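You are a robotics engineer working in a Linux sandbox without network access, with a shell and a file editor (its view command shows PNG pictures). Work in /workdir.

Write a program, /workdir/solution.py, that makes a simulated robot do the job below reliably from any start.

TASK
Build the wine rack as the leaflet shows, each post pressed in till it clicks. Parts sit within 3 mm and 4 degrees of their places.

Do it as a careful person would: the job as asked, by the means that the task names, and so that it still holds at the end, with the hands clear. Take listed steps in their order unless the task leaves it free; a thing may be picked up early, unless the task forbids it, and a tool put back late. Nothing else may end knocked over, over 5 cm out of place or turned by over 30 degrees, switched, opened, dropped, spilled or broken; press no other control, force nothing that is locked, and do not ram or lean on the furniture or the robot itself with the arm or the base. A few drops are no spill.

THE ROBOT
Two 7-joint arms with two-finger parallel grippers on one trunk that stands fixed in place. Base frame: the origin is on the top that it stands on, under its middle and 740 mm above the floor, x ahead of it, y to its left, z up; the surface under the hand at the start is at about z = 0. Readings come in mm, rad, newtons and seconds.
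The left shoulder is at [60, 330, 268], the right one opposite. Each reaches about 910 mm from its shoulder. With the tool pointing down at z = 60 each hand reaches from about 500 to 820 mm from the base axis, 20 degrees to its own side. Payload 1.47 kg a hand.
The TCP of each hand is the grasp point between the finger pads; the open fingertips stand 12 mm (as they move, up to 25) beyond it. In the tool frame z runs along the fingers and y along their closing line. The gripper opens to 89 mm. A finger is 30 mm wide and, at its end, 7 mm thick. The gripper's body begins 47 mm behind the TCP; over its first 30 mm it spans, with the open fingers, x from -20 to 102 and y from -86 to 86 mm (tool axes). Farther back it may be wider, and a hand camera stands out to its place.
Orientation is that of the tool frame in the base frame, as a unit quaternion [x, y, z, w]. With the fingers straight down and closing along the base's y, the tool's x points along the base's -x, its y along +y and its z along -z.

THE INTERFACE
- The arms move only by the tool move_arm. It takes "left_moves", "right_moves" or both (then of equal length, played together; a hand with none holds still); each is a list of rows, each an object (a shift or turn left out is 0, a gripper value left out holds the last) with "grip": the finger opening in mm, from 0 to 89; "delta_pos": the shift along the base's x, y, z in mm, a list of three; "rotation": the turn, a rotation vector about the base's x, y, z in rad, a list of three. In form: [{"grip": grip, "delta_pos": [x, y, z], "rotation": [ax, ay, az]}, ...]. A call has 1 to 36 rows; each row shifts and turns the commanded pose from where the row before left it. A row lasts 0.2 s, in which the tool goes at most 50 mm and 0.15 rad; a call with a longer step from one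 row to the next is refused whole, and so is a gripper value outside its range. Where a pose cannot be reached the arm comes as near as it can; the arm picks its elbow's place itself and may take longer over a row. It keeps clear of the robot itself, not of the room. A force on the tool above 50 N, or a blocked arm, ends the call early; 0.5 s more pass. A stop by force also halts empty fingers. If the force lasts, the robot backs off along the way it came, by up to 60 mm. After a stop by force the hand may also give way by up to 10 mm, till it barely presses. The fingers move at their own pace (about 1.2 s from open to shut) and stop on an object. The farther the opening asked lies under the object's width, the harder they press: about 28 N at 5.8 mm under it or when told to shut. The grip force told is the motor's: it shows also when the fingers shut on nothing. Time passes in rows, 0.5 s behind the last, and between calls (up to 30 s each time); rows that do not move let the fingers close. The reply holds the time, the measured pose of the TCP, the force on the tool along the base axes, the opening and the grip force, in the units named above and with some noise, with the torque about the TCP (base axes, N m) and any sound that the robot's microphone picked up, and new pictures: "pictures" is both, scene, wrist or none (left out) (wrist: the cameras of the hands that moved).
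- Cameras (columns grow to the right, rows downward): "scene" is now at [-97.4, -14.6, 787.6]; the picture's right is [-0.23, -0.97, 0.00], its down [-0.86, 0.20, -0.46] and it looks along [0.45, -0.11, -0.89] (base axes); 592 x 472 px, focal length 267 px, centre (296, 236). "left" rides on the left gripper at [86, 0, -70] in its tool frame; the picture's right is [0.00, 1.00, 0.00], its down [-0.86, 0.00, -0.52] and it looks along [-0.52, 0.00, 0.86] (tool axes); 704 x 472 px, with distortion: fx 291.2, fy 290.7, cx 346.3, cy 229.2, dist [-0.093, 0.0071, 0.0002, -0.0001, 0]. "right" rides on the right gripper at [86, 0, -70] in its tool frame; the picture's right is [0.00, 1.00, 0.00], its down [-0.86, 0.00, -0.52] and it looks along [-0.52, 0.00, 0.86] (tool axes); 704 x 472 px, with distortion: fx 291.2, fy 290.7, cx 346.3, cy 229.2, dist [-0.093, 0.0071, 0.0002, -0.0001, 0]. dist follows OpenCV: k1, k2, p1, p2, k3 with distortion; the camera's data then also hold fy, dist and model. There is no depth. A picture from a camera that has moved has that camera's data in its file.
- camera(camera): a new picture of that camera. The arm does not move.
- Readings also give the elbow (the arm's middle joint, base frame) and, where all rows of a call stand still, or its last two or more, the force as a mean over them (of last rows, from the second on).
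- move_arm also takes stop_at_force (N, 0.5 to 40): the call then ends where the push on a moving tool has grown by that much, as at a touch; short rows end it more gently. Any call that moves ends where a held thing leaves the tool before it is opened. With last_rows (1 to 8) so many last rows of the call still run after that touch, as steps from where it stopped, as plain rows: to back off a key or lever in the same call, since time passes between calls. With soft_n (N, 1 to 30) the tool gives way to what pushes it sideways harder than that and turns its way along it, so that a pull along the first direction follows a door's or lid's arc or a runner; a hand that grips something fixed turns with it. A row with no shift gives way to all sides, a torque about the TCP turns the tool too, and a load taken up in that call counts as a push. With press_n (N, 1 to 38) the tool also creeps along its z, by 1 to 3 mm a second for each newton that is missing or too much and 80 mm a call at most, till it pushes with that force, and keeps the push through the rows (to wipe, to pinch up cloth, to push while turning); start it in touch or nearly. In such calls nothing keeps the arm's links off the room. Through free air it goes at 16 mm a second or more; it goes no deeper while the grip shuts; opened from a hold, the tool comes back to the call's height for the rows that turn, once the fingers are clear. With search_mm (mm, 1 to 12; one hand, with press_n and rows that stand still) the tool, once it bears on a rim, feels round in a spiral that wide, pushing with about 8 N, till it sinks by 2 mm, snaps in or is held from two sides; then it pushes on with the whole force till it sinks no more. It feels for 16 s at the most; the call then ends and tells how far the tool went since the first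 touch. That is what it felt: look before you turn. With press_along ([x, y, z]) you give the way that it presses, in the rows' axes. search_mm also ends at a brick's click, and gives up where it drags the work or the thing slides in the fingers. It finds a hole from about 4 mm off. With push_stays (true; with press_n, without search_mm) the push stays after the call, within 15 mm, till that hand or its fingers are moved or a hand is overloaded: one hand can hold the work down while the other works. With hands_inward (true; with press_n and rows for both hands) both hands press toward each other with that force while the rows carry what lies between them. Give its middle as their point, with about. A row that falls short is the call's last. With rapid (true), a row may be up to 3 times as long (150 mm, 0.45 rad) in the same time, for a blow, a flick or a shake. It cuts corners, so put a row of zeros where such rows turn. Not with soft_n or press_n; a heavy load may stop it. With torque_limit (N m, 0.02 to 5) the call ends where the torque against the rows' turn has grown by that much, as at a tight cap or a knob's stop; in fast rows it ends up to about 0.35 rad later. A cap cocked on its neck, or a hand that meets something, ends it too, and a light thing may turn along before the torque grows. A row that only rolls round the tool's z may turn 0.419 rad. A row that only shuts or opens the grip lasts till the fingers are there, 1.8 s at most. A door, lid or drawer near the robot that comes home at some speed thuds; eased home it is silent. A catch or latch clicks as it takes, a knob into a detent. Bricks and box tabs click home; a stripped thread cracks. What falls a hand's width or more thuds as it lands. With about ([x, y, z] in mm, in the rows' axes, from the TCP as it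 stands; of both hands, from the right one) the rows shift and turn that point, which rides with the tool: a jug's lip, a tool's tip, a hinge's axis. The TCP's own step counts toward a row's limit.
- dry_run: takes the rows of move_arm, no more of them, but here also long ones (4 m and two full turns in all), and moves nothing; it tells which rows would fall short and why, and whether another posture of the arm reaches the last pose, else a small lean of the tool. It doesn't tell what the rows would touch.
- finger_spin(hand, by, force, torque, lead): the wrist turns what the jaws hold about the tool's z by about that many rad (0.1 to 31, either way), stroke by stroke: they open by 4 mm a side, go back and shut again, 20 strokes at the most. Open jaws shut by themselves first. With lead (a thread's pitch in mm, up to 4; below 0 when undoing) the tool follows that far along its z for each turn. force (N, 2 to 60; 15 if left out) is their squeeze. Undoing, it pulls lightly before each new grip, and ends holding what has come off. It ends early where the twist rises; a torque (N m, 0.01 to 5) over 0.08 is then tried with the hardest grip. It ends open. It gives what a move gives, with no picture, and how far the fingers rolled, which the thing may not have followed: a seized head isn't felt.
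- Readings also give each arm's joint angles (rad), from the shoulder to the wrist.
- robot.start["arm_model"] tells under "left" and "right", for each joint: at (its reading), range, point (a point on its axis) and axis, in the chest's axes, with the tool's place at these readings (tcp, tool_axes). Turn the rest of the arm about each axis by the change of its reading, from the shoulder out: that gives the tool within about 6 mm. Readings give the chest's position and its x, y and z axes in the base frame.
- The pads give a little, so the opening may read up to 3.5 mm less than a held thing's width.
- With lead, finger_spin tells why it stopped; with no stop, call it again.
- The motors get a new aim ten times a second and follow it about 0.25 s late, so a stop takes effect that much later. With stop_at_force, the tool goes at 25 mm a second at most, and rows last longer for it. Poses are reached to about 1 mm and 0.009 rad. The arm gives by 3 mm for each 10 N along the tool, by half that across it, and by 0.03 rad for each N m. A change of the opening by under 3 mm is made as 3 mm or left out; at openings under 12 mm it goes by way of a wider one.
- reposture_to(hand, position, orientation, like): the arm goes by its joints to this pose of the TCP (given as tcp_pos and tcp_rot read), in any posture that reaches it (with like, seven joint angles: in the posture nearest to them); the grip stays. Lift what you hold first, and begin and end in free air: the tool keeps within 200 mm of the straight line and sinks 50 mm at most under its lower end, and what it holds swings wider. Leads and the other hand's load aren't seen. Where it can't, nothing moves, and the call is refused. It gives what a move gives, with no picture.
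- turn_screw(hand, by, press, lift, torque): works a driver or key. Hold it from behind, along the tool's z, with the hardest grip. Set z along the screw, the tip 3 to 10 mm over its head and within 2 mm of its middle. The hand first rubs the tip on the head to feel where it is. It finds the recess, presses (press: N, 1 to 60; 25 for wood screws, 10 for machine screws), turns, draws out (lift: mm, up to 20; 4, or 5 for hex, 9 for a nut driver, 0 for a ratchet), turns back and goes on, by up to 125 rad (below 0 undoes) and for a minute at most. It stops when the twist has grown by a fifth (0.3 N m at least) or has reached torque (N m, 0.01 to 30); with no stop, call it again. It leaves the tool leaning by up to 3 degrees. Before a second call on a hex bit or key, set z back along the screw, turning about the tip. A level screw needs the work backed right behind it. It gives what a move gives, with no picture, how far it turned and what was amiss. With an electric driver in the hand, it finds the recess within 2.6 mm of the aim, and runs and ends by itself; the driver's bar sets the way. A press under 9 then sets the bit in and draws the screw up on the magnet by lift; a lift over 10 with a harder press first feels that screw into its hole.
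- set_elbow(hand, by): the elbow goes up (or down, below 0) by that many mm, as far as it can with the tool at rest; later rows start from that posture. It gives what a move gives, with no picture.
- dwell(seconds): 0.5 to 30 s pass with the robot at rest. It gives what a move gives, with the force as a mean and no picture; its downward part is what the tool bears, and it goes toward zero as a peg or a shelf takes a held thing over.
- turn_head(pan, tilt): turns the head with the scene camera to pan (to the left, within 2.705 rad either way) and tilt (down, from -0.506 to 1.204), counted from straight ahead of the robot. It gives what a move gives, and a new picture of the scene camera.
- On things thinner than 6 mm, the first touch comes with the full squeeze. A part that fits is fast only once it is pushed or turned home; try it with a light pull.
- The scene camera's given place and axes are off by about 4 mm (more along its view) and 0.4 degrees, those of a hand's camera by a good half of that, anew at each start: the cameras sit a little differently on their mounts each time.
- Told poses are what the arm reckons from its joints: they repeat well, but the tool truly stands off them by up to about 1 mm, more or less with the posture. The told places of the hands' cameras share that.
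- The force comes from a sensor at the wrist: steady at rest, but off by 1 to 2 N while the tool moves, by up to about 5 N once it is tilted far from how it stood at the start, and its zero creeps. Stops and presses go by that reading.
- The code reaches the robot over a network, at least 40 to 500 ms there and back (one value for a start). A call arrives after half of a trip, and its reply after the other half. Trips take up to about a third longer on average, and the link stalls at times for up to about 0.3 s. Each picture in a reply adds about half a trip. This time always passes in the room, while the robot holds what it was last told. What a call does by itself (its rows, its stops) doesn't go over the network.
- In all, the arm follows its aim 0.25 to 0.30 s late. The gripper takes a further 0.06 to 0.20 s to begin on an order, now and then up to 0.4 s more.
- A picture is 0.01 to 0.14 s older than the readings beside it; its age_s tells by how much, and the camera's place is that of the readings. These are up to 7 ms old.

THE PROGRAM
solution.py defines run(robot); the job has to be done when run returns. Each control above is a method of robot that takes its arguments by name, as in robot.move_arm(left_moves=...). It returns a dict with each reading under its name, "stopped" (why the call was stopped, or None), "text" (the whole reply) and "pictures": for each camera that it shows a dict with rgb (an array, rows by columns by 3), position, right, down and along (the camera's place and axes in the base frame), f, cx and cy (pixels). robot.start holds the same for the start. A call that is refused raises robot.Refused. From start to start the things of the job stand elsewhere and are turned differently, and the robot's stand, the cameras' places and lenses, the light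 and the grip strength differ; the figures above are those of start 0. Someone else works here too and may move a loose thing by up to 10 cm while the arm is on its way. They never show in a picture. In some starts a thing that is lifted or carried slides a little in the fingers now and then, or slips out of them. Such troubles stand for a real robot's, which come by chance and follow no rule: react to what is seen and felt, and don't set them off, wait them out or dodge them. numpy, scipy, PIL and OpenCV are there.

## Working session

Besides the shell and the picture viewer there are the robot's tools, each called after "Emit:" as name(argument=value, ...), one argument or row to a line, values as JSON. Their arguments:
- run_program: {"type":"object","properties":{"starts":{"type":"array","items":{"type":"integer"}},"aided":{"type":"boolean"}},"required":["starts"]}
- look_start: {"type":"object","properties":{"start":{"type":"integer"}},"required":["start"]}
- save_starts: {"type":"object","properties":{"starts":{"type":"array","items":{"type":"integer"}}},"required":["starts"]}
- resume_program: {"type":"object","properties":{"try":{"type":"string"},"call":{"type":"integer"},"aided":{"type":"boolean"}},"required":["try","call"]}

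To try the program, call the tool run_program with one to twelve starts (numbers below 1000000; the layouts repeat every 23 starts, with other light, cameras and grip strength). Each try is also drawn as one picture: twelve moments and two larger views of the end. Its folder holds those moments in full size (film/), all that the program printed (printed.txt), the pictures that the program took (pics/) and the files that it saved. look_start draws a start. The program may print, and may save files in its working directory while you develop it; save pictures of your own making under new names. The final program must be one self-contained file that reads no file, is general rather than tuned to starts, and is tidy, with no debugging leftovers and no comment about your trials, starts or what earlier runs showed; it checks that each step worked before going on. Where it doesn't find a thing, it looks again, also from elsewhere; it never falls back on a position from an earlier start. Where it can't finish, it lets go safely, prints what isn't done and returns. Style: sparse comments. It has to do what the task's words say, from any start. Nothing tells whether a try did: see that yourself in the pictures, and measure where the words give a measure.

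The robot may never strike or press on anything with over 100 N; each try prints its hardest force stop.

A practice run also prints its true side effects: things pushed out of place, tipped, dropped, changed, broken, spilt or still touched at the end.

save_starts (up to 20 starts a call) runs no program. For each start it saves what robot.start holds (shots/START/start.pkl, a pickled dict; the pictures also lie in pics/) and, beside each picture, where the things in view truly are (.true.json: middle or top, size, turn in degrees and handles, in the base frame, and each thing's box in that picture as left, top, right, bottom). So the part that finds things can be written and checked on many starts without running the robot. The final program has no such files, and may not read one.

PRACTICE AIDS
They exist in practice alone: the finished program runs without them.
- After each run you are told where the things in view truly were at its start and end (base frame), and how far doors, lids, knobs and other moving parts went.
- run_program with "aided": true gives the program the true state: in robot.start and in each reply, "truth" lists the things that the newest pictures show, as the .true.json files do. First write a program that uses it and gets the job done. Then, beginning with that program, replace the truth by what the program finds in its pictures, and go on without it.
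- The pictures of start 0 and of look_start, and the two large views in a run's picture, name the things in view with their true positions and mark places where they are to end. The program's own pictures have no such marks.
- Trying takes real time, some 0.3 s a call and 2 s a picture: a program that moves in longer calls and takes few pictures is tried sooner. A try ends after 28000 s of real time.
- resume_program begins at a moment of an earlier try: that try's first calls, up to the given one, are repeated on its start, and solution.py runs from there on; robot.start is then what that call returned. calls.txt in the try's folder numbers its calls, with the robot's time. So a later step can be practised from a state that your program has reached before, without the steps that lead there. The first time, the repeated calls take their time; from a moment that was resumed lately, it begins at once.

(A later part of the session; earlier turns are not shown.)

```bash
cd /workdir && cat src/c_vision.py src/d_kin.py
```

```text
from b_shapes import *  # DEV


# ---------------------------------------------------------------- pictures

def hidden(eye, points, solids):
    """Which points have a solid between them and the eye."""
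    if not len(solids) or not len(points):
        return np.zeros(len(points), bool)
    middle = points.mean(0)
    ray, radius = middle - eye, np.linalg.norm(points - middle, axis=1).max()
    t = np.clip((solids[:, 0] - eye) @ ray / (ray @ ray), 0, 1)
    off = np.linalg.norm(solids[:, 0] - eye - t[:, None] * ray, axis=1)
    solids = solids[off < radius + np.linalg.norm(solids[:, 4], axis=1)]
    axes, half = solids[:, 1:4], solids[:, None, 4]
    origin = np.einsum("kij,kj->ki", axes, eye - solids[:, 0])[:, None]
    way = (points - eye) @ np.swapaxes(axes, 1, 2)
    way[np.abs(way) < 1e-9] = 1e-9
    a, b = (-half - origin) / way, (half - origin) / way
    enter, leave = np.minimum(a, b).max(-1), np.maximum(a, b).min(-1)
    rod = solids[:, 5, 0] > 0
    o, w = origin[rod, :, :2], way[rod, :, :2]
    ww, ow = (w * w).sum(-1), (o * w).sum(-1)
    root = np.sqrt(np.maximum(ow ** 2 - ww * ((o * o).sum(-1) - half[rod, :, 0] ** 2), 0))
    enter[rod], leave[rod] = np.maximum(enter[rod], (-ow - root) / ww), np.minimum(leave[rod], (-ow + root) / ww)
    return ((enter < leave) & (enter < 1) & (leave > 0)).any(0)


class Lens:
    """What is learnt about one hand camera: where it sits on the tool and how far off that is told."""

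    def __init__(self):
        self.mount, self.count, self.error, self.white = np.eye(4), 0, np.eye(4), None

    def note(self, mount):
        self.count += 1
        self.mount = blend(self.mount, mount, 1 / self.count)


class View:
    def __init__(self, picture, lens, tool, opening):
        axes = np.array([picture["right"], picture["down"], picture["along"]]).T
        self.told = frame(picture["position"], Rotation.from_matrix(axes).as_matrix())
        self.lens = lens
        lens.note(inverse(tool) @ self.told)
        self.tool = self.told @ inverse(lens.mount)
        self.focal = np.array([picture["f"], picture.get("fy", picture["f"])])
        self.centre = np.array([picture["cx"], picture["cy"]])
        self.dist = np.array(picture.get("dist", np.zeros(5)), float)
        self.image = cv2.GaussianBlur(np.asarray(picture["rgb"], np.float32), (0, 0), 0.7)
        self.size = np.array(self.image.shape[1::-1])
        self.fingers = placed(self.tool, gripper_solids(opening)[:11])
        self.blockers = np.zeros((0, 6, 3))
        self.labels = None

    @property
    def pose(self):
        return self.told @ self.lens.error

    def pixels(self, local):
        depth = np.maximum(local[..., 2], 1.0)
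        x, y = np.clip(local[..., 0] / depth, -2, 2), np.clip(local[..., 1] / depth, -2, 2)
        k1, k2, p1, p2, k3 = self.dist
        r2 = x * x + y * y
        scale = 1 + r2 * (k1 + r2 * (k2 + r2 * k3))
        return np.stack([x * scale + 2 * p1 * x * y + p2 * (r2 + 2 * x * x),
                         y * scale + p1 * (r2 + 2 * y * y) + 2 * p2 * x * y], -1) * self.focal + self.centre

    def project(self, points):
        return self.pixels(apply(inverse(self.pose), points))

    def inside(self, pixels, margin=4):
        return ((pixels > margin) & (pixels < self.size - 1 - margin)).all(-1)

    def sees(self, points, solids=()):
        seen = self.inside(self.project(points))
        blockers = np.concatenate([grown(self.fingers, 1.0), self.blockers, *solids])
        seen[seen] = ~hidden(self.pose[:3, 3], points[seen], blockers)
        return seen

    def sample(self, image, pixels, how=cv2.INTER_LINEAR):
        grid = pixels.astype(np.float32)
        return cv2.remap(image, grid[..., 0], grid[..., 1], how, borderMode=cv2.BORDER_REPLICATE)


# ---------------------------------------------------------------- fitting shapes to edges

def outline(view, shape, pose, others):
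    """Points (part frame) of the edges that this view should show, with tangents and weights."""
    eye = apply(inverse(pose), view.pose[:3, 3])
    points, tangents, face_a, face_b, weights = np.moveaxis(shape.edges, 1, 0)
    sight = unit(eye - points)
    facing = np.stack([(face_a * sight).sum(1), (face_b * sight).sum(1)])
    keep = (facing.max(0) > 0.1) & (np.abs(facing.min(0) - 0.06) > 0.06)
    points, tangents, weights = [points[keep]], [tangents[keep]], [weights[keep, 0]]
    toward = (eye - shape.sides[:, :3]) * [1, 1, 0]
    ratio = shape.sides[:, 3:4] / np.maximum(np.linalg.norm(toward, axis=1, keepdims=True), 1e-6)
    keep = ratio[:, 0] < 0.5
    sides, toward, ratio = shape.sides[keep], unit(toward[keep]), ratio[keep]
    for s in SIGNS:
        points.append(sides[:, :3] + sides[:, 3:4] * (ratio * toward + s * np.sqrt(1 - ratio ** 2) * np.cross(EZ, toward)))
        tangents.append(np.tile(EZ, (len(sides), 1)))
        weights.append(sides[:, 4])
    points, tangents, weights = np.concatenate(points), np.concatenate(tangents), np.concatenate(weights)
    own = placed(pose, grown(shape.solids, -0.9))
    seen = view.sees(apply(pose, points), [own, others])
    return points[seen], tangents[seen], weights[seen]


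class Matches:
    """The picture's edges nearest to a shape's outline, searched across the outline."""

    def __init__(self, view, shape, pose, others, reach_mm, least_px=2.0):
        self.view = view
        self.points, tangents, self.weights = outline(view, shape, pose, others)
        self.expected = self.weights.copy()
        self.pixels = self.normals = np.zeros((0, 2))
        if not len(self.points):
            return
        to_camera = inverse(view.pose) @ pose
        local = apply(to_camera, self.points)
        pixels = view.pixels(local)
        along = unit(view.pixels(apply(to_camera, self.points + 0.2 * tangents)) - pixels)
        self.normals = along[:, ::-1] * [1, -1]
        reach = np.clip(reach_mm * view.focal[0] / np.linalg.norm(local, axis=1), least_px, 30)[:, None]
        steps = np.arange(-np.ceil(reach.max()) - 2, np.ceil(reach.max()) + 2.1, 0.5)
        across = pixels[:, None] + steps[:, None] * self.normals[:, None]
        profile = sum(view.sample(view.image, across + k * along[:, None]) for k in (-1.2, 0, 1.2)) / 3
        change, steps = profile[:, 4:] - profile[:, :-4], steps[2:-2]
        level = cv2.blur(profile.mean(-1), (9, 1))[:, 2:-2] + 30
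        slope = np.sqrt((change ** 2).mean(-1) + 3 * change.var(-1))
        strength = slope / level
        peak = np.zeros(slope.shape, bool)
        peak[:, 1:-1] = (slope[:, 1:-1] >= slope[:, 2:]) & (slope[:, 1:-1] > slope[:, :-2])
        score = peak * (np.abs(steps) <= reach) * np.minimum(strength, 0.25) * np.exp(-0.7 * (steps / reach) ** 2)
        rows, best = np.arange(len(score)), np.clip(score.argmax(1), 1, len(steps) - 2)
        a, b, c = slope[rows, best - 1], slope[rows, best], slope[rows, best + 1]
        offset = steps[best] + 0.25 * np.clip((a - c) / np.minimum(a - 2 * b + c, -1e-6), -1, 1)
        self.pixels = pixels + offset[:, None] * self.normals
        self.weights = self.weights * (score[rows, best] > 0) * np.clip((strength[rows, best] - 0.025) / 0.06, 0, 1)

    def linearise(self, pose):
        """Misfits (px) and their slopes for a twist of the part (base axes, about its middle) and of the lens."""
        camera = self.view.pose
        world = apply(pose, self.points)
        local = apply(inverse(camera), world)
        pixels = self.view.pixels(local)
        misfit = ((pixels - self.pixels) * self.normals).sum(1)
        slope = np.stack([((self.view.pixels(local + 0.1 * e) - pixels) * self.normals).sum(1) * 10 for e in np.eye(3)], 1)
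        in_base = slope @ camera[:3, :3].T
        return misfit, np.hstack([in_base, np.cross(world - pose[:3, 3], in_base)]), -np.hstack([slope, np.cross(local, slope)])

    def trust(self, misfit, scale):
        return self.weights / (1 + (misfit / scale) ** 2) ** 2


def twisted(pose, twist):
    return frame(pose[:3, 3] + twist[:3], rotvec(twist[3:]) @ pose[:3, :3])


def stiffness(shift, spin, axes=np.eye(3)):
    """Prior on a twist: standard deviations (mm, rad) along the given axes."""
    sigma = np.concatenate([np.broadcast_to(shift, 3), np.broadcast_to(spin, 3)])
    basis = np.kron(np.eye(2), axes)
    return basis @ np.diag(sigma ** -2.0) @ basis.T


ON_TABLE = stiffness([20, 20, 0.02], [2e-4, 2e-4, 0.3])
NO_SOLIDS = np.zeros((0, 6, 3))


class Fit:
    """A shape's pose refined against some views; `support` is the share of its outline that they show."""

    def __init__(self, shape, pose, views, others=NO_SOLIDS, prior=ON_TABLE, reach=(6.0, 3.0, 1.0)):
        self.pose = pose
        for reach_mm in reach:
            matches = [Matches(view, shape, self.pose, others, reach_mm) for view in views]
            matches = [m for m in matches if len(m.points)]
            for scale in (0.8 + reach_mm, 0.8 + reach_mm / 2, 0.7 + reach_mm / 4):
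                self.information = prior.copy()
                pull = prior @ np.concatenate(step_between(pose, self.pose))
                for match in matches:
                    misfit, slope, _ = match.linearise(self.pose)
                    weighted = slope.T * match.trust(misfit, scale)
                    self.information += weighted @ slope
                    pull += weighted @ misfit
                self.pose = twisted(self.pose, -np.linalg.solve(self.information, pull))
        self.seen = sum(match.expected.sum() for match in matches)
        found = sum(match.trust(match.linearise(self.pose)[0], 1.8).sum() for match in matches)
        self.support = found / max(self.seen, 1.0)


def calibrate(parts, views, solids_besides, priors):
    """Refines the parts' poses and the hand cameras' errors together."""
    lenses = list({id(view.lens): view.lens for view in views}.values())
    starts = [part.pose for part in parts]
    lens_prior = stiffness(3.0, 0.006)
    size = 6 * (len(parts) + len(lenses))
    for reach_mm in (7.0, 5.0, 3.0, 2.0, 1.0):
        matches = [(i, Matches(view, part.shape, part.pose, solids_besides(part), reach_mm))
                   for i, part in enumerate(parts) for view in views]
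        for scale in (0.8 + reach_mm, 0.8 + reach_mm / 2, 0.6 + reach_mm / 4):
            information, pull = np.zeros((size, size)), np.zeros(size)
            offsets = [step_between(start, part.pose) for start, part in zip(starts, parts)]
            offsets += [step_between(np.eye(4), lens.error) for lens in lenses]
            for i, (prior, offset) in enumerate(zip(priors + [lens_prior] * len(lenses), offsets)):
                information[6 * i:6 * i + 6, 6 * i:6 * i + 6] = prior
                pull[6 * i:6 * i + 6] = prior @ np.concatenate(offset)
            for i, match in matches:
                if len(match.points):
                    misfit, of_part, of_lens = match.linearise(parts[i].pose)
                    j = len(parts) + lenses.index(match.view.lens)
                    index = np.r_[6 * i:6 * i + 6, 6 * j:6 * j + 6]
                    slope = np.hstack([of_part, of_lens])
                    weighted = slope.T * match.trust(misfit, scale)
                    information[np.ix_(index, index)] += weighted @ slope
                    pull[index] += weighted @ misfit
            step = -np.linalg.solve(information, pull).reshape(-1, 6)
            for part, twist in zip(parts, step):
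                part.pose = twisted(part.pose, twist)
            for lens, twist in zip(lenses, step[len(parts):]):
                lens.error = lens.error @ twisted(np.eye(4), twist)
from a_geom import *  # DEV


# ---------------------------------------------------------------- arm kinematics

def dot(a, b):
    return (a * b).sum(-1)


def spin_matrices(axis, angle):
    K = np.cross(axis[..., None, :], -np.eye(3))
    s, c = np.sin(angle)[..., None, None], np.cos(angle)[..., None, None]
    return np.eye(3) + s * K + (1 - c) * (K @ K)


def times(R, v):
    return np.einsum("...ij,...j->...i", R, v)


def angle_about(axis, a, b):
    return np.arctan2(dot(axis, np.cross(a, b)), dot(a, b) - dot(axis, a) * dot(axis, b))


def angles_for_dot(axis, a, b, value):
    """Both angles by which `a` turns about `axis` to have that dot product with `b`."""
    along = dot(axis, a) * dot(axis, b)
    cos, sin = dot(a, b) - along, dot(np.cross(axis, a), b)
    ratio = (value - along) / np.maximum(np.hypot(cos, sin), 1e-9)
    spread = np.arccos(np.where(np.abs(ratio) <= 1, ratio, np.nan))
    return np.arctan2(sin, cos) + np.stack([spread, -spread])


class Kinematics:
    """One arm, restated with all joints at zero. Joints 1-3 meet, and so do 5 and 6."""

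    def __init__(self, model, chest):
        self.points = apply(chest, model["point"])
        self.axes = unit(np.array(model["axis"]) @ chest[:3, :3].T)
        self.tool = chest @ frame(model["tcp"], Rotation.from_matrix(np.array(model["tool_axes"]).T).as_matrix())
        self.low, self.high = np.array(model["range"]).T
        links = self.links(-np.array(model["at"]))
        self.points = np.array([apply(links[i], self.points[i]) for i in range(7)])
        self.axes = np.array([links[i, :3, :3] @ self.axes[i] for i in range(7)])
        self.tool = links[6] @ self.tool
        self.shoulder = self.points[1]

    def links(self, q):
        joint = np.zeros(np.shape(q) + (4, 4))
        joint[..., :3, :3] = spin_matrices(self.axes, np.asarray(q))
        joint[..., :3, 3] = self.points - times(joint[..., :3, :3], self.points)
        joint[..., 3, 3] = 1
        for i in range(1, 7):
            joint[..., i, :, :] = joint[..., i - 1, :, :] @ joint[..., i, :, :]
        return joint

    def forward(self, q):
        return self.links(q)[..., 6, :, :] @ self.tool

    def jacobian(self, q):
        links = self.links(q)
        pose = links[..., 6, :, :] @ self.tool
        axes = times(links[..., :3, :3], self.axes)
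        points = times(links[..., :3, :3], self.points) + links[..., :3, 3]
        linear = np.cross(axes, pose[..., None, :3, 3] - points) / 300
        return pose, np.swapaxes(np.concatenate([linear, axes], -1), -1, -2)

    def slack(self, q):
        return np.minimum(q - self.low, self.high - q).min(-1)

    def postures(self, T, count=72):
        """The postures that reach T, sampled along the last joint."""
        a, p, S = self.axes, self.points, self.shoulder
        q7 = np.linspace(self.low[6], self.high[6], count)
        G = T @ inverse(self.tool)
        undo = spin_matrices(a[6], -q7)
        R6 = G[:3, :3] @ undo
        reach = apply(G, times(undo, p[4] - p[6]) + p[6]) - S
        upper, fore = S - p[3], p[4] - p[3]
        q4 = angles_for_dot(a[3], fore, upper, (dot(fore, fore) + dot(upper, upper) - dot(reach, reach)) / 2)
        R4 = spin_matrices(a[3], q4)
        bent, line = unit(times(R4, fore) - upper), unit(reach)
        normal = unit(np.cross(bent, line))
        onto = spin_matrices(normal, angle_about(normal, bent, line))
        swivel = angles_for_dot(line, times(onto @ R4, a[4]), times(R6, a[5]), dot(a[4], a[5]))
        R3 = spin_matrices(line, swivel) @ onto
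        aim = times(R3, a[2])
        q2 = angles_for_dot(a[1], a[2], a[0], dot(aim, a[0]))
        R2 = spin_matrices(a[1], q2)
        q1 = angle_about(a[0], times(R2, a[2]), aim)
        rest = np.swapaxes(spin_matrices(a[0], q1) @ R2, -1, -2) @ R3
        q3 = angle_about(a[2], a[1], times(rest, a[1]))
        rest = np.swapaxes(R3 @ R4, -1, -2) @ R6
        q5 = angle_about(a[4], a[5], times(rest, a[5]))
        q6 = -angle_about(a[5], a[4], times(np.swapaxes(rest, -1, -2), a[4]))
        q = np.stack(np.broadcast_arrays(q1, q2, q3, q4, q5, q6, q7), -1).reshape(-1, 7)
        q = q[np.isfinite(q).all(1)]
        q = self.low + (q - self.low) % (2 * np.pi)
        return q[self.slack(q) >= 0]

    def follow(self, q, poses):
        """The postures that least joint motion passes through along these poses; NaN once it falls short."""
        q, path = np.array(q, float), []
        for T in poses:
            for last in (False, False, False, True):
                pose, J = self.jacobian(q)
                spin = 0.5 * np.cross(np.swapaxes(pose[..., :3, :3], -1, -2), T[:3, :3].T).sum(-2)
                error = np.concatenate([(T[:3, 3] - pose[..., :3, 3]) / 300, spin], -1)
                if last:
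                    break
                Jt = np.swapaxes(J, -1, -2)
                q = q + (Jt @ np.linalg.solve(J @ Jt + 1e-3 * np.eye(6), error[..., None]))[..., 0]
            path.append(np.where(np.abs(error).max(-1, keepdims=True) < 0.004, q, np.nan))
        return np.stack(path, -2)
```

```bash
cd /workdir && cat tmp/dv.py tmp/exp_base.py tmp/v0.py tmp/build.py tmp/sum.py tmp/mont.py; ls tmp runs shots/0 shots/0/pics
```

```text
import sys; sys.path.insert(0,'/workdir/src')
from c_vision import *
import pickle,json,time
from PIL import Image
np.set_printoptions(precision=2,suppress=True,linewidth=160)
def tcp(r,h): return frame(r[h+'_tcp_pos'],Rotation.from_quat(r[h+'_tcp_rot']).as_matrix())
def truth(s):
    th={}
    for c in ['scene','left','right']:
        for t in json.load(open(f'/workdir/shots/{s%23}/pics/000_{c}.true.json'))['things']: th[(t['name'],tuple(t['centre']))]=t
    parts=[]
    for t in th.values():
        k={'wine rack base':'base','rack post':'post'}.get(t['name'],t['name']); yaw=np.radians(t['yaw'])
        R=rotvec(EZ*yaw)
        if k=='top bar': R=R@rotvec(EZ*np.pi/2)@rotvec(EX*np.radians(t['tilt']))
        p=Part(k,frame(t['centre'],R)); p.tilt=t['tilt']
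        if k!='post': parts.append(p)
    ps=np.array([t['centre'] for t in th.values() if t['name']=='rack post']); x0=ps[:,0].min()
    for y,yaw in ((ps[:,1].max(),0),(ps[:,1].min(),np.pi)):
        parts.append(Part('holder',frame([x0+97.5,y,9],rotvec(EZ*yaw))))
        for i in range(4): parts.append(Part('post',frame([x0+65*i,y,51])))
    return parts
def besides(parts):
    return lambda p: np.concatenate([NO_SOLIDS]+[grown(o.solids,-.5) for o in parts if o is not p])
def draw(view,parts,k=2,rot=True,crop=None,others=None):
    im=cv2.resize(np.clip(view.image,0,255).astype(np.uint8),None,fx=k,fy=k,interpolation=cv2.INTER_CUBIC)
    for p in parts:
        m=Matches(view,p.shape,p.pose,besides(others or parts)(p),1.0)
        if not len(m.points): continue
        r=m.linearise(p.pose)[0]
        for u,e,w in zip(view.project(apply(p.pose,m.points)),r,m.weights):
            c=(0,255,0) if (abs(e)<.6 and w>.1) else (0,100,255) if (abs(e)<1.2 and w>.1) else (255,0,0)
            x,y=np.round((u+.5)*k-.5).astype(int); im[y:y+1+(k>2),x:x+1+(k>2)]=c
            if k<=2: cv2.circle(im,(int(x),int(y)),1,c,-1)
    if rot: im=im[::-1,::-1]
    if crop: im=im[crop[1]*k:crop[3]*k,crop[0]*k:crop[2]*k]
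    return np.ascontiguousarray(im)
def save(ims,cols=2,path='/workdir/tmp/m.png'):
    w=max(i.shape[1] for i in ims);h=max(i.shape[0] for i in ims)
    M=np.zeros((h*((len(ims)+cols-1)//cols),w*min(cols,len(ims)),3),np.uint8)
    for k,i in enumerate(ims): M[(k//cols)*h:(k//cols)*h+i.shape[0],(k%cols)*w:(k%cols)*w+i.shape[1]]=i
    Image.fromarray(M).save(path)
def show(T): return np.r_[T[:3,3],np.degrees(Rotation.from_matrix(T[:3,:3]).as_euler('ZYX'))]
import pickle,time
np.set_printoptions(precision=3,suppress=True,linewidth=160)
class B:
    def __init__(s,robot):
        s.r=robot; s.last=robot.start; s.shots=[]
        d=robot.start
        if 'arm_model' not in d: d=pickle.load(open('/workdir/shots/1/start.pkl','rb'))
        chest=frame(d['chest position'],np.array(d['chest axes']).T)
        s.K={h:Kinematics(d['arm_model'][h],chest) for h in HANDS}
    def pose(s,h):
        return frame(s.last[h+'_tcp_pos'],Rotation.from_quat(s.last[h+'_tcp_rot']).as_matrix())
    def q(s,h): return np.array(s.last[h+'_joint angles'])
    def rows(s,h,T,grip=None,step=45):
        d,w=step_between(s.pose(h),T)
        n=int(max(1,np.ceil(np.linalg.norm(d)/step),np.ceil(np.linalg.norm(w)/0.14)))
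        rows=[dict(delta_pos=(d/n).tolist(),rotation=(w/n).tolist()) for _ in range(n)]
        if grip is not None: rows[0]['grip']=grip
        return rows
    def extra(s):
        return [l for l in s.last['text'].split('\n') if not l.startswith(('left_','right_','chest','head','clock','left joints','right joints'))]
    def show(s,h,tag=''):
        L=s.last; print(tag,h,L[h+'_tcp_pos'],L[h+'_tcp_rot'],'F',L[h+'_force'],'M',L[h+'_moment'],'w',L[h+'_gripper_width'],L[h+'_gripper_force'],L['stopped'],L['clock'],s.extra())
    def mv(s,h,rows,tag='',**kw):
        s.last=s.r.move_arm(**{h+'_moves':rows},**kw); s.show(h,tag)
    def go(s,h,T,grip=None,pic=False,step=45,**kw):
        s.mv(h,s.rows(h,T,grip,step)+[{}],'GO %s'%np.round(T[:3,3],1),**kw)
        if pic: s.pic(h)
    def grip(s,h,g): s.mv(h,[dict(grip=g)],'grip')
    def pic(s,h):
        r=s.r.camera(camera=h); s.shots.append((h,r,dict(s.last))); return r
    def best(s,h,T):
        K=s.K[h]; Q=K.postures(T); 
        el=times(K.links(Q)[:,3,:3,:3],K.points[3])+K.links(Q)[:,3,:3,3]
        c=-el[:,2]/100+3*np.maximum(0,.5-K.slack(Q))+.3*np.abs(Q-s.q(h)).max(1)
        return Q[np.argmin(c)]
    def rep(s,h,T,q=None,pic=False):
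        if q is None: q=s.best(h,T)
        t=time.time()
        try:
            s.last=s.r.reposture_to(hand=h,position=T[:3,3].tolist(),orientation=Rotation.from_matrix(T[:3,:3]).as_quat().tolist(),like=q.tolist())
            s.show(h,'REP %s'%np.round(T[:3,3])); print('    want',q,'got',s.q(h),'%.1f'%(time.time()-t))
            if pic: s.pic(h)
            return True
        except s.r.Refused as e: print('REFUSED',h,np.round(T[:3,3]),q,e); return False
import numpy as np, cv2, json
from PIL import Image
def load(path):
    d=json.load(open(path.replace('.png','.json'))); d['rgb']=np.array(Image.open(path).convert('RGB')); return d
def proj(d,P):
    R=np.array([d['right'],d['down'],d['along']]); c=(P-np.array(d['position']))@R.T
    x=c[...,0]/c[...,2]; y=c[...,1]/c[...,2]
    k=d.get('dist',[0]*5); r2=x*x+y*y; s=1+k[0]*r2+k[1]*r2*r2
    xd=x*s+2*k[2]*x*y+k[3]*(r2+2*x*x); yd=y*s+k[2]*(r2+2*y*y)+2*k[3]*x*y
    return np.stack([d['f']*xd+d['cx'],d.get('fy',d['f'])*yd+d['cy']],-1)
def ortho(d,o,ax,ay,rx,ry,res=4,grid=10):
    u=np.arange(rx[0]*res,rx[1]*res)/res; v=np.arange(ry[1]*res,ry[0]*res,-1)/res
    U,V=np.meshgrid(u,v); P=np.array(o)+U[...,None]*np.array(ax)+V[...,None]*np.array(ay)
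    m=proj(d,P).astype(np.float32); im=cv2.remap(d['rgb'],m[...,0],m[...,1],cv2.INTER_CUBIC)
    for g in range(int(np.ceil(rx[0]/grid))*grid,rx[1],grid):
        X=int((g-rx[0])*res); im[::4,X]=(0,0,255)
        if g%20==0: cv2.putText(im,str(g),(X-10,10),0,0.35,(0,0,200))
    for g in range(int(np.ceil(ry[0]/grid))*grid,ry[1],grid):
        Y=min(int((ry[1]-g)*res),len(im)-1); im[Y,::4]=(0,0,255); cv2.putText(im,str(g),(0,Y),0,0.35,(0,0,200))
    return im
def ax(deg):
    a=np.radians(deg); return np.array([np.cos(a),np.sin(a),0]),np.array([-np.sin(a),np.cos(a),0])
import sys,re
def build(files,out,dev=True):
    txt=[]
    for f in files:
        for l in open(f).read().split('\n'):
            if l.rstrip().endswith('# DEV'):
                if re.match(r'from [a-z]_\w+ import',l) or not dev: continue
            txt.append(l)
    s='\n'.join(txt)
    s=re.sub(r'\n{4,}','\n\n\n',s).rstrip()+'\n'
    open(out,'w').write(s)
if __name__=='__main__':
    a=sys.argv[1:]; dev=True
    if a[0]=='-final': dev=False; a=a[1:]
    build(a,'/workdir/solution.py',dev)
import json,glob,pickle
for s in range(23):
    th={}
    for c in ['scene','left','right']:
        for t in json.load(open(f'shots/{s}/pics/000_{c}.true.json'))['things']:
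            th[(t['name'],tuple(t['centre']))]=t
    d=pickle.load(open(f'shots/{s}/start.pkl','rb'))
    print('==',s,d['left_tcp_pos'],d['right_tcp_pos'],d['chest position'],d['head pan, tilt'],d['pictures']['scene']['position'])
    for k in sorted(th):
        t=th[k]
        if t['name']=='rack post': continue
        print('   ',t['name'],t['centre'],t['size'],t['yaw'],t['tilt'])
    print('    posts',[(k[1],th[k]['tilt']) for k in sorted(th) if k[0]=='rack post'])
import sys
from PIL import Image, ImageDraw
import os
def mont(files,out,cols=2,scale=1.0,rot=True):
    ims=[]
    for f in files:
        im=Image.open(f).convert('RGB')
        if rot and ('left' in os.path.basename(f) or 'right' in os.path.basename(f)): im=im.rotate(180)
        im=im.resize((int(im.width*scale),int(im.height*scale)),Image.LANCZOS)
        ImageDraw.Draw(im).text((3,3),os.path.basename(f),fill=(255,255,0))
        ims.append(im)
    w=max(i.width for i in ims);h=max(i.height for i in ims)
    rows=(len(ims)+cols-1)//cols
    M=Image.new('RGB',(w*min(cols,len(ims)),h*rows))
    for k,im in enumerate(ims): M.paste(im,((k%cols)*w,(k//cols)*h))
    M.save(out)
if __name__=='__main__':
    mont(sys.argv[3:],'/workdir/tmp/m.png',int(sys.argv[1]),float(sys.argv[2]))
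runs:
003_start1
004_start1
005_start1
006_start1

shots/0:
pics
start.pkl

shots/0/pics:
000_left.json
000_left.png
000_left.true.json
000_right.json
000_right.png
000_right.true.json
000_scene.json
000_scene.png
000_scene.true.json

tmp:
a.py
build.py
cal5.pkl
dv.py
e2.py
e3.py
exp_base.py
leaf.png
m.png
m0.png
m1.png
m2.png
m3.png
mont.py
scanlib.py
sum.py
v0.py
```

```bash
cd /workdir && python tmp/sum.py | grep -v "^    posts" | cut -c1-150; cat tmp/e3.py
```

```text
== 0 [386.7, -62.1, 332.9] [351.3, -480.5, 333.7] [-0.0, -0.1, 267.8] [-0.23, 1.091] [-97.4 -14.6 787.6]
    bottle rail [182.0, -448.0, 18.0] [250.0, 22.0, 36.0] 4.0 0
    bottle rail [301.0, -393.0, 18.0] [250.0, 22.0, 36.0] -1.0 0
    bottle rail [328.0, -506.0, 18.0] [250.0, 22.0, 36.0] 3.0 0
    neck rail [92.0, 71.0, 18.0] [250.0, 22.0, 36.0] -97.0 0
    neck rail [314.0, 33.0, 18.0] [250.0, 22.0, 36.0] -2.0 0
    neck rail [495.0, 118.0, 18.0] [250.0, 22.0, 36.0] -3.0 0
    top bar [279.0, 330.0, 11.0] [22.0, 160.0, 32.0] -41.0 90
    top bar [294.0, -710.0, 16.0] [22.0, 160.0, 32.0] 132.0 0
    wine rack base [338.0, -184.0, 18.0] [270.0, 176.0, 36.0] 58.0 0
== 1 [423.4, 187.1, 248.8] [414.2, -207.2, 299.6] [-0.0, 0.2, 268.1] [0.049, 1.114] [-97.4   3.1 786.2]
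    bottle rail [242.0, -114.0, 18.0] [250.0, 22.0, 36.0] 179.0 0
    bottle rail [273.0, -181.0, 18.0] [250.0, 22.0, 36.0] -1.0 0
    bottle rail [329.0, -254.0, 18.0] [250.0, 22.0, 36.0] 5.0 0
    neck rail [302.0, 379.0, 18.0] [250.0, 22.0, 36.0] 3.0 0
    neck rail [356.0, 272.0, 18.0] [250.0, 22.0, 36.0] -8.0 0
    neck rail [414.0, 74.0, 18.0] [250.0, 22.0, 36.0] -115.0 0
    top bar [261.0, 521.0, 19.0] [22.0, 160.0, 32.0] -58.0 5
    top bar [370.0, -478.0, 16.0] [22.0, 160.0, 32.0] 52.0 180
    wine rack base [234.0, 81.0, 18.0] [270.0, 176.0, 36.0] 93.0 0
== 2 [500.9, -25.0, 274.6] [370.3, -522.7, 309.9] [0.2, 0.0, 268.1] [-0.105, 1.054] [-93.6  -7.  790. ]
    bottle rail [301.0, -409.0, 18.0] [250.0, 22.0, 36.0] -2.0 0
    bottle rail [349.0, -356.0, 18.0] [250.0, 22.0, 36.0] -1.0 0
    bottle rail [349.0, -280.0, 18.0] [250.0, 22.0, 36.0] -8.0 0
    neck rail [319.0, 180.0, 18.0] [250.0, 22.0, 36.0] 155.0 0
    neck rail [365.0, 440.0, 18.0] [250.0, 22.0, 36.0] 9.0 0
    neck rail [595.0, -12.0, 18.0] [250.0, 22.0, 36.0] 34.0 0
    top bar [430.0, -624.0, 16.0] [22.0, 160.0, 32.0] 115.0 180
    top bar [546.0, 265.0, 16.0] [22.0, 160.0, 32.0] 114.0 0
    wine rack base [238.0, -95.0, 18.0] [270.0, 176.0, 36.0] -26.0 0
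== 3 [460.5, 272.1, 297.2] [424.7, -183.8, 313.2] [-0.0, 0.1, 267.9] [0.209, 1.075] [-96.   13.6 788.6]
    bottle rail [291.0, -249.0, 18.0] [250.0, 22.0, 36.0] 8.0 0
    bottle rail [373.0, -117.0, 18.0] [250.0, 22.0, 36.0] -34.0 0
    bottle rail [517.0, -203.0, 18.0] [250.0, 22.0, 36.0] -92.0 0
    neck rail [310.0, 378.0, 18.0] [250.0, 22.0, 36.0] 2.0 0
    neck rail [335.0, 274.0, 18.0] [250.0, 22.0, 36.0] 0.0 0
    neck rail [384.0, 321.0, 18.0] [250.0, 22.0, 36.0] -2.0 0
    top bar [183.0, 528.0, 16.0] [22.0, 160.0, 32.0] 110.0 0
    top bar [429.0, -439.0, 11.0] [22.0, 160.0, 32.0] 105.0 90
    wine rack base [261.0, 117.0, 18.0] [270.0, 176.0, 36.0] -10.0 0
== 4 [376.9, 268.6, 301.5] [456.0, -77.5, 243.7] [-0.0, 0.0, 267.9] [0.202, 1.094] [-97.2  12.9 787.4]
    bottle rail [136.0, -151.0, 18.0] [250.0, 22.0, 36.0] 95.0 0
    bottle rail [142.0, 119.0, 18.0] [250.0, 22.0, 36.0] 76.0 0
    bottle rail [359.0, -123.0, 18.0] [250.0, 22.0, 36.0] 4.0 0
    neck rail [208.0, 448.0, 18.0] [250.0, 22.0, 36.0] 1.0 0
    neck rail [290.0, 331.0, 18.0] [250.0, 22.0, 36.0] 3.0 0
    neck rail [333.0, 382.0, 18.0] [250.0, 22.0, 36.0] 3.0 0
    top bar [335.0, -373.0, 16.0] [22.0, 160.0, 32.0] 99.0 0
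    top bar [410.0, 668.0, 16.0] [22.0, 160.0, 32.0] 99.0 0
    wine rack base [338.0, 130.0, 18.0] [270.0, 176.0, 36.0] -73.0 0
== 5 [411.5, 211.5, 248.1] [447.2, -120.7, 265.6] [0.1, -0.0, 267.8] [0.138, 0.962] [-87.9  10.  796.5]
    bottle rail [237.0, -200.0, 18.0] [250.0, 22.0, 36.0] -1.0 0
    bottle rail [262.0, -107.0, 18.0] [250.0, 22.0, 36.0] -1.0 0
    bottle rail [302.0, -265.0, 18.0] [250.0, 22.0, 36.0] -5.0 0
    neck rail [357.0, 580.0, 18.0] [250.0, 22.0, 36.0] 158.0 0
    neck rail [528.0, 151.0, 18.0] [250.0, 22.0, 36.0] -57.0 0
    neck rail [601.0, 363.0, 18.0] [250.0, 22.0, 36.0] 171.0 0
    top bar [269.0, -436.0, 11.0] [22.0, 160.0, 32.0] -60.0 90
    top bar [343.0, 495.0, 20.0] [22.0, 160.0, 32.0] -90.0 0
    wine rack base [280.0, 85.0, 18.0] [270.0, 176.0, 36.0] -69.0 0
== 6 [449.2, 265.0, 279.6] [430.2, -170.4, 253.0] [-0.1, 0.0, 267.7] [0.047, 1.012] [-90.5   3.4 792.9]
    bottle rail [314.0, -251.0, 18.0] [250.0, 22.0, 36.0] -3.0 0
    bottle rail [356.0, -176.0, 18.0] [250.0, 22.0, 36.0] 178.0 0
    bottle rail [382.0, -90.0, 18.0] [250.0, 22.0, 36.0] 164.0 0
    neck rail [306.0, 337.0, 18.0] [250.0, 22.0, 36.0] -164.0 0
    neck rail [331.0, 245.0, 18.0] [250.0, 22.0, 36.0] 6.0 0
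    neck rail [551.0, 350.0, 18.0] [250.0, 22.0, 36.0] 62.0 0
    top bar [324.0, -459.0, 18.0] [22.0, 160.0, 32.0] -28.0 2
    top bar [381.0, 575.0, 16.0] [22.0, 160.0, 32.0] 107.0 0
    wine rack base [471.0, 110.0, 18.0] [270.0, 176.0, 36.0] 179.0 0
== 7 [498.7, 17.1, 277.7] [425.2, -389.3, 325.6] [-0.1, -0.1, 268.0] [0.03, 1.096] [-96.2   1.9 787.2]
    bottle rail [340.0, -285.0, 18.0] [250.0, 22.0, 36.0] -8.0 0
    bottle rail [416.0, -356.0, 18.0] [250.0, 22.0, 36.0] 179.0 0
    bottle rail [483.0, 37.0, 18.0] [250.0, 22.0, 36.0] -81.0 0
    neck rail [221.0, 174.0, 18.0] [250.0, 22.0, 36.0] 180.0 0
    neck rail [414.0, -1.0, 18.0] [250.0, 22.0, 36.0] 93.0 0
    neck rail [471.0, 263.0, 18.0] [250.0, 22.0, 36.0] 12.0 0
    top bar [343.0, -475.0, 20.0] [22.0, 160.0, 32.0] -90.0 0
    top bar [401.0, 495.0, 16.0] [22.0, 160.0, 32.0] 70.0 0
    wine rack base [206.0, -84.0, 18.0] [270.0, 176.0, 36.0] 67.0 0
== 8 [366.9, 282.0, 314.5] [390.4, -32.3, 283.4] [0.0, -0.1, 267.9] [0.262, 1.117] [-99.6  16.1 786. ]
    bottle rail [120.0, -83.0, 18.0] [250.0, 22.0, 36.0] 73.0 0
    bottle rail [351.0, -12.0, 18.0] [250.0, 22.0, 36.0] 15.0 0
    bottle rail [354.0, -116.0, 18.0] [250.0, 22.0, 36.0] 11.0 0
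    neck rail [245.0, 411.0, 18.0] [250.0, 22.0, 36.0] -7.0 0
    neck rail [297.0, 472.0, 18.0] [250.0, 22.0, 36.0] -1.0 0
    neck rail [317.0, 336.0, 18.0] [250.0, 22.0, 36.0] 11.0 0
    top bar [323.0, -341.0, 16.0] [22.0, 160.0, 32.0] 104.0 0
    top bar [343.0, 595.0, 20.0] [22.0, 160.0, 32.0] -90.0 0
    wine rack base [296.0, 175.0, 18.0] [270.0, 176.0, 36.0] 175.0 0
== 9 [455.6, 81.8, 254.8] [396.1, -392.3, 309.6] [-0.0, -0.2, 268.0] [-0.168, 1.082] [-96.1 -10.9 788.2]
    bottle rail [305.0, -238.0, 18.0] [250.0, 22.0, 36.0] -4.0 0
    bottle rail [353.0, -305.0, 18.0] [250.0, 22.0, 36.0] 0.0 0
    bottle rail [389.0, -361.0, 18.0] [250.0, 22.0, 36.0] 0.0 0
    neck rail [267.0, 163.0, 18.0] [250.0, 22.0, 36.0] -5.0 0
    neck rail [315.0, 262.0, 18.0] [250.0, 22.0, 36.0] -3.0 0
    neck rail [350.0, 212.0, 18.0] [250.0, 22.0, 36.0] 0.0 0
    top bar [371.0, -581.0, 16.0] [22.0, 160.0, 32.0] -50.0 180
    top bar [602.0, 269.0, 16.0] [22.0, 160.0, 32.0] 30.0 0
    wine rack base [257.0, -35.0, 18.0] [270.0, 176.0, 36.0] -134.0 0
== 10 [369.1, 279.0, 337.2] [385.2, -67.7, 295.8] [-0.1, -0.1, 268.0] [0.367, 1.073] [-98.9  23.4 788.7]
    bottle rail [300.0, -142.0, 18.0] [250.0, 22.0, 36.0] 0.0 0
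    bottle rail [319.0, -197.0, 18.0] [250.0, 22.0, 36.0] 1.0 0
    bottle rail [319.0, -94.0, 18.0] [250.0, 22.0, 36.0] -4.0 0
    neck rail [46.0, 513.0, 18.0] [250.0, 22.0, 36.0] -53.0 0
    neck rail [190.0, 85.0, 18.0] [250.0, 22.0, 36.0] 91.0 0
    neck rail [436.0, 404.0, 18.0] [250.0, 22.0, 36.0] -177.0 0
    top bar [292.0, -325.0, 20.0] [22.0, 160.0, 32.0] -90.0 0
    top bar [322.0, 629.0, 18.0] [22.0, 160.0, 32.0] -27.0 2
    wine rack base [389.0, 255.0, 18.0] [270.0, 176.0, 36.0] -3.0 0
== 11 [400.3, 232.8, 337.5] [453.0, -95.5, 270.6] [0.2, 0.1, 267.7] [0.251, 1.115] [-99.4  15.6 786.1]
    bottle rail [134.0, -99.0, 18.0] [250.0, 22.0, 36.0] 110.0 0
    bottle rail [248.0, 13.0, 18.0] [250.0, 22.0, 36.0] -91.0 0
    bottle rail [502.0, -281.0, 18.0] [250.0, 22.0, 36.0] -85.0 0
    neck rail [288.0, 397.0, 18.0] [250.0, 22.0, 36.0] -9.0 0
    neck rail [292.0, 316.0, 18.0] [250.0, 22.0, 36.0] -176.0 0
    neck rail [315.0, 466.0, 18.0] [250.0, 22.0, 36.0] -2.0 0
    top bar [306.0, -364.0, 16.0] [22.0, 160.0, 32.0] 100.0 0
    top bar [354.0, 693.0, 16.0] [22.0, 160.0, 32.0] 91.0 0
    wine rack base [405.0, 136.0, 18.0] [270.0, 176.0, 36.0] 92.0 0
== 12 [438.8, 146.9, 295.8] [374.3, -271.4, 321.9] [0.1, 0.2, 268.0] [-0.243, 1.108] [-98.8 -15.1 786.5]
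    bottle rail [176.0, -125.0, 18.0] [250.0, 22.0, 36.0] 105.0 0
    bottle rail [365.0, -201.0, 18.0] [250.0, 22.0, 36.0] -19.0 0
    bottle rail [386.0, -329.0, 18.0] [250.0, 22.0, 36.0] -8.0 0
    neck rail [390.0, 275.0, 18.0] [250.0, 22.0, 36.0] -178.0 0
    neck rail [442.0, 142.0, 18.0] [250.0, 22.0, 36.0] 175.0 0
    neck rail [486.0, 205.0, 18.0] [250.0, 22.0, 36.0] -173.0 0
    top bar [141.0, 54.0, 16.0] [22.0, 160.0, 32.0] -68.0 0
    wine rack base [462.0, 7.0, 18.0] [270.0, 176.0, 36.0] 2.0 0
== 13 [388.7, 51.9, 307.6] [383.8, -258.4, 336.4] [-0.1, 0.0, 268.0] [-0.037, 1.091] [-95.7  -2.3 787.6]
    bottle rail [332.0, -298.0, 18.0] [250.0, 22.0, 36.0] 4.0 0
    bottle rail [343.0, -215.0, 18.0] [250.0, 22.0, 36.0] -12.0 0
    bottle rail [357.0, -353.0, 18.0] [250.0, 22.0, 36.0] -5.0 0
    neck rail [194.0, 32.0, 18.0] [250.0, 22.0, 36.0] -50.0 0
    neck rail [240.0, 445.0, 18.0] [250.0, 22.0, 36.0] 36.0 0
    neck rail [439.0, 223.0, 18.0] [250.0, 22.0, 36.0] 152.0 0
    top bar [327.0, -570.0, 11.0] [22.0, 160.0, 32.0] 121.0 90
    top bar [454.0, 464.0, 16.0] [22.0, 160.0, 32.0] -112.0 180
    wine rack base [426.0, -10.0, 18.0] [270.0, 176.0, 36.0] 84.0 0
== 14 [363.7, 286.5, 339.4] [377.8, -103.1, 347.4] [0.0, -0.1, 268.0] [0.129, 1.183] [-102.8    7.5  781.9]
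    bottle rail [88.0, -168.0, 18.0] [250.0, 22.0, 36.0] -153.0 0
    bottle rail [335.0, -65.0, 18.0] [250.0, 22.0, 36.0] 1.0 0
    bottle rail [520.0, -190.0, 18.0] [250.0, 22.0, 36.0] 89.0 0
    neck rail [138.0, 80.0, 18.0] [250.0, 22.0, 36.0] -95.0 0
    neck rail [269.0, 344.0, 18.0] [250.0, 22.0, 36.0] 23.0 0
    neck rail [341.0, 640.0, 18.0] [250.0, 22.0, 36.0] 4.0 0
    top bar [343.0, 545.0, 20.0] [22.0, 160.0, 32.0] -90.0 0
    top bar [360.0, -435.0, 16.0] [22.0, 160.0, 32.0] 48.0 180
    wine rack base [339.0, 108.0, 18.0] [270.0, 176.0, 36.0] -87.0 0
== 15 [395.4, 240.0, 313.1] [386.1, -66.7, 334.0] [-0.1, 0.1, 268.0] [0.044, 1.107] [-96.9   2.7 786.6]
    bottle rail [254.0, -418.0, 18.0] [250.0, 22.0, 36.0] -173.0 0
    bottle rail [277.0, -52.0, 18.0] [250.0, 22.0, 36.0] 3.0 0
    bottle rail [308.0, -149.0, 18.0] [250.0, 22.0, 36.0] 178.0 0
    neck rail [145.0, 117.0, 18.0] [250.0, 22.0, 36.0] -84.0 0
    neck rail [279.0, 417.0, 18.0] [250.0, 22.0, 36.0] 0.0 0
    neck rail [346.0, 375.0, 18.0] [250.0, 22.0, 36.0] 1.0 0
    top bar [292.0, -325.0, 20.0] [22.0, 160.0, 32.0] -90.0 0
    top bar [385.0, 564.0, 20.0] [22.0, 160.0, 32.0] 81.0 0
    wine rack base [347.0, 174.0, 18.0] [270.0, 176.0, 36.0] 96.0 0
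== 16 [373.5, 117.5, 350.0] [368.6, -130.9, 324.8] [0.0, 0.0, 267.9] [0.101, 1.14] [-99.5   6.2 784.6]
    bottle rail [167.0, -190.0, 18.0] [250.0, 22.0, 36.0] 0.0 0
    bottle rail [327.0, -255.0, 18.0] [250.0, 22.0, 36.0] -1.0 0
    bottle rail [350.0, -135.0, 18.0] [250.0, 22.0, 36.0] 0.0 0
    neck rail [347.0, 368.0, 18.0] [250.0, 22.0, 36.0] -6.0 0
    neck rail [348.0, 256.0, 18.0] [250.0, 22.0, 36.0] 1.0 0
    neck rail [398.0, 311.0, 18.0] [250.0, 22.0, 36.0] -3.0 0
    top bar [314.0, -462.0, 16.0] [22.0, 160.0, 32.0] -78.0 0
    top bar [326.0, 588.0, 16.0] [22.0, 160.0, 32.0] 82.0 0
    wine rack base [347.0, 60.0, 18.0] [270.0, 176.0, 36.0] 110.0 0
== 17 [393.7, 243.5, 285.3] [388.4, -53.3, 286.7] [-0.2, 0.0, 267.9] [0.232, 1.075] [-96.3  15.1 788.6]
    bottle rail [382.0, -89.0, 18.0] [250.0, 22.0, 36.0] 11.0 0
    bottle rail [390.0, -361.0, 18.0] [250.0, 22.0, 36.0] -23.0 0
    bottle rail [572.0, 206.0, 18.0] [250.0, 22.0, 36.0] 142.0 0
    neck rail [299.0, 459.0, 18.0] [250.0, 22.0, 36.0] 1.0 0
    neck rail [324.0, 660.0, 18.0] [250.0, 22.0, 36.0] 6.0 0
    neck rail [356.0, 354.0, 18.0] [250.0, 22.0, 36.0] 2.0 0
    top bar [92.0, -107.0, 16.0] [22.0, 160.0, 32.0] 174.0 0
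    top bar [358.0, 416.0, 16.0] [22.0, 160.0, 32.0] 92.0 0
    wine rack base [290.0, 167.0, 18.0] [270.0, 176.0, 36.0] -76.0 0
== 18 [462.4, -3.3, 266.5] [186.3, -709.8, 291.5] [-0.1, -0.1, 267.9] [-0.365, 1.1] [-100.4  -22.7  787.1]
    bottle rail [144.0, -460.0, 18.0] [250.0, 22.0, 36.0] -173.0 0
    bottle rail [289.0, -310.0, 18.0] [250.0, 22.0, 36.0] 177.0 0
    bottle rail [355.0, -373.0, 18.0] [250.0, 22.0, 36.0] -178.0 0
    neck rail [212.0, 74.0, 18.0] [250.0, 22.0, 36.0] 9.0 0
    neck rail [306.0, 156.0, 18.0] [250.0, 22.0, 36.0] -9.0 0
    neck rail [561.0, 232.0, 18.0] [250.0, 22.0, 36.0] 68.0 0
    top bar [229.0, -654.0, 16.0] [22.0, 160.0, 32.0] 116.0 0
    top bar [552.0, 28.0, 16.0] [22.0, 160.0, 32.0] -54.0 0
    wine rack base [299.0, -133.0, 18.0] [270.0, 176.0, 36.0] -178.0 0
== 19 [366.0, 139.0, 340.9] [470.8, -283.8, 252.1] [0.1, 0.0, 268.0] [-0.021, 1.089] [-95.6  -1.3 787.8]
    bottle rail [199.0, -195.0, 18.0] [250.0, 22.0, 36.0] 0.0 0
    bottle rail [295.0, -242.0, 18.0] [250.0, 22.0, 36.0] 0.0 0
    bottle rail [301.0, -96.0, 18.0] [250.0, 22.0, 36.0] 12.0 0
    neck rail [194.0, 231.0, 18.0] [250.0, 22.0, 36.0] -2.0 0
    neck rail [400.0, 338.0, 18.0] [250.0, 22.0, 36.0] 21.0 0
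    neck rail [511.0, 229.0, 18.0] [250.0, 22.0, 36.0] -1.0 0
    top bar [280.0, -458.0, 18.0] [22.0, 160.0, 32.0] 147.0 2
    top bar [293.0, 495.0, 20.0] [22.0, 160.0, 32.0] -90.0 0
    wine rack base [309.0, 63.0, 18.0] [270.0, 176.0, 36.0] 174.0 0
== 20 [385.5, 67.7, 321.2] [345.7, -307.6, 353.2] [-0.0, -0.1, 268.2] [-0.229, 1.107] [-98.4 -14.3 786.7]
    bottle rail [292.0, -340.0, 18.0] [250.0, 22.0, 36.0] 5.0 0
    bottle rail [334.0, -275.0, 18.0] [250.0, 22.0, 36.0] 6.0 0
    bottle rail [360.0, -222.0, 18.0] [250.0, 22.0, 36.0] 0.0 0
    neck rail [232.0, 224.0, 18.0] [250.0, 22.0, 36.0] -1.0 0
    neck rail [374.0, 279.0, 18.0] [250.0, 22.0, 36.0] 0.0 0
    neck rail [532.0, 110.0, 18.0] [250.0, 22.0, 36.0] 92.0 0
    top bar [278.0, -578.0, 16.0] [22.0, 160.0, 32.0] 76.0 0
    top bar [343.0, 395.0, 20.0] [22.0, 160.0, 32.0] -90.0 0
    wine rack base [293.0, -19.0, 18.0] [270.0, 176.0, 36.0] -38.0 0
== 21 [462.8, -1.8, 259.7] [68.6, -730.9, 344.2] [-0.0, -0.1, 268.1] [-0.36, 1.096] [-100.2  -22.5  787.3]
    bottle rail [285.0, -415.0, 18.0] [250.0, 22.0, 36.0] -15.0 0
    bottle rail [327.0, -660.0, 18.0] [250.0, 22.0, 36.0] 9.0 0
    bottle rail [515.0, -453.0, 18.0] [250.0, 22.0, 36.0] 94.0 0
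    neck rail [126.0, 64.0, 18.0] [250.0, 22.0, 36.0] 80.0 0
    neck rail [350.0, 55.0, 18.0] [250.0, 22.0, 36.0] 0.0 0
    neck rail [358.0, 171.0, 18.0] [250.0, 22.0, 36.0] 1.0 0
    top bar [342.0, -575.0, 20.0] [22.0, 160.0, 32.0] -90.0 0
    top bar [368.0, 110.0, 16.0] [22.0, 160.0, 32.0] 77.0 0
    wine rack base [390.0, -133.0, 18.0] [270.0, 176.0, 36.0] 66.0 0
== 22 [346.5, 183.0, 337.6] [429.8, -171.8, 295.5] [-0.1, 0.1, 268.0] [0.269, 1.07] [-96.6  17.4 789. ]
    bottle rail [317.0, -214.0, 18.0] [250.0, 22.0, 36.0] -1.0 0
    bottle rail [351.0, -150.0, 18.0] [250.0, 22.0, 36.0] -1.0 0
    bottle rail [444.0, 52.0, 18.0] [250.0, 22.0, 36.0] 86.0 0
    neck rail [178.0, 351.0, 18.0] [250.0, 22.0, 36.0] -94.0 0
    neck rail [467.0, 256.0, 18.0] [250.0, 22.0, 36.0] 0.0 0
    neck rail [560.0, 491.0, 18.0] [250.0, 22.0, 36.0] -113.0 0
    top bar [227.0, 633.0, 16.0] [22.0, 160.0, 32.0] 112.0 0
    top bar [493.0, -319.0, 16.0] [22.0, 160.0, 32.0] -9.0 0
    wine rack base [246.0, 50.0, 18.0] [270.0, 176.0, 36.0] -139.0 0
def run(robot):
    b=B(robot)
    base=frame([233.97,80.65,0],rotvec(EZ*np.radians(93.35)))
    def pick(h,p,yaw,z):
        b.rep(h,tool_down([p[0],p[1],200],yaw)); b.go(h,tool_down([p[0],p[1],z+70],yaw),grip=42)
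        b.go(h,tool_down([p[0],p[1],z],yaw),step=20); b.grip(h,0); b.pic(h)
        b.go(h,tool_down([p[0],p[1],z+30],yaw),step=8); b.go(h,tool_down([p[0],p[1],220],yaw)); b.pic(h)
    def over(h,xy,yaw,z):
        p=apply(base,[xy[0],xy[1],0]); b.rep(h,tool_down([p[0],p[1],220],yaw))
        b.go(h,tool_down([p[0],p[1],z],yaw),step=25); b.go(h,tool_down([p[0],p[1],z],yaw)); b.pic(h); return p
    def leave(h,p,yaw):
        b.grip(h,42); b.go(h,tool_down([p[0],p[1],220],yaw)); b.pic(h)
    for h,p,yaw,y,yaw2 in [('left',(414.2,73.25),np.radians(-115.32),-65,np.radians(93.35-180)),('right',(241.5,-114.15),np.radians(-.7),65,np.radians(93.35))]:
        b.rep('left' if h=='right' else 'right',tool_down([300,450*(1 if h=='right' else -1),300],0))
        pick(h,p,yaw,31); p=over(h,(0,y),yaw2,53+22)
        b.mv(h,[dict(delta_pos=[0,0,-3])]*9,'down',stop_at_force=6)
        b.mv(h,[{}]*6,'press',press_n=15)
        leave(h,p,yaw2)
    b.rep('right',tool_down([300,-450,300],0))
    for x,xy,mode in [(440,(110,-65),0),(375,(-110,-65),1),(310,(110,66.5),2),(245,(-110,67.5),3)]:
        h='left'; pick(h,(x-.2,434.6),0,60); p=over(h,xy,0,58+42+20)
        if mode==0:
            for i in range(12): b.mv(h,[dict(delta_pos=[0,0,-2]),{},{}],'step')
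        elif mode==1:
            b.mv(h,[dict(delta_pos=[0,0,-3])]*8,'down',stop_at_force=6)
            b.mv(h,[{}]*8,'press20',press_n=20)
            b.mv(h,[{}]*8,'press35',press_n=35)
        else:
            b.mv(h,[dict(delta_pos=[0,0,-3])]*8,'down',stop_at_force=6)
            b.mv(h,[{}]*8,'search',press_n=35,search_mm=4)
        b.pic(h); leave(h,p,0)
    pickle.dump(b.shots,open('shots.pkl','wb'))
```

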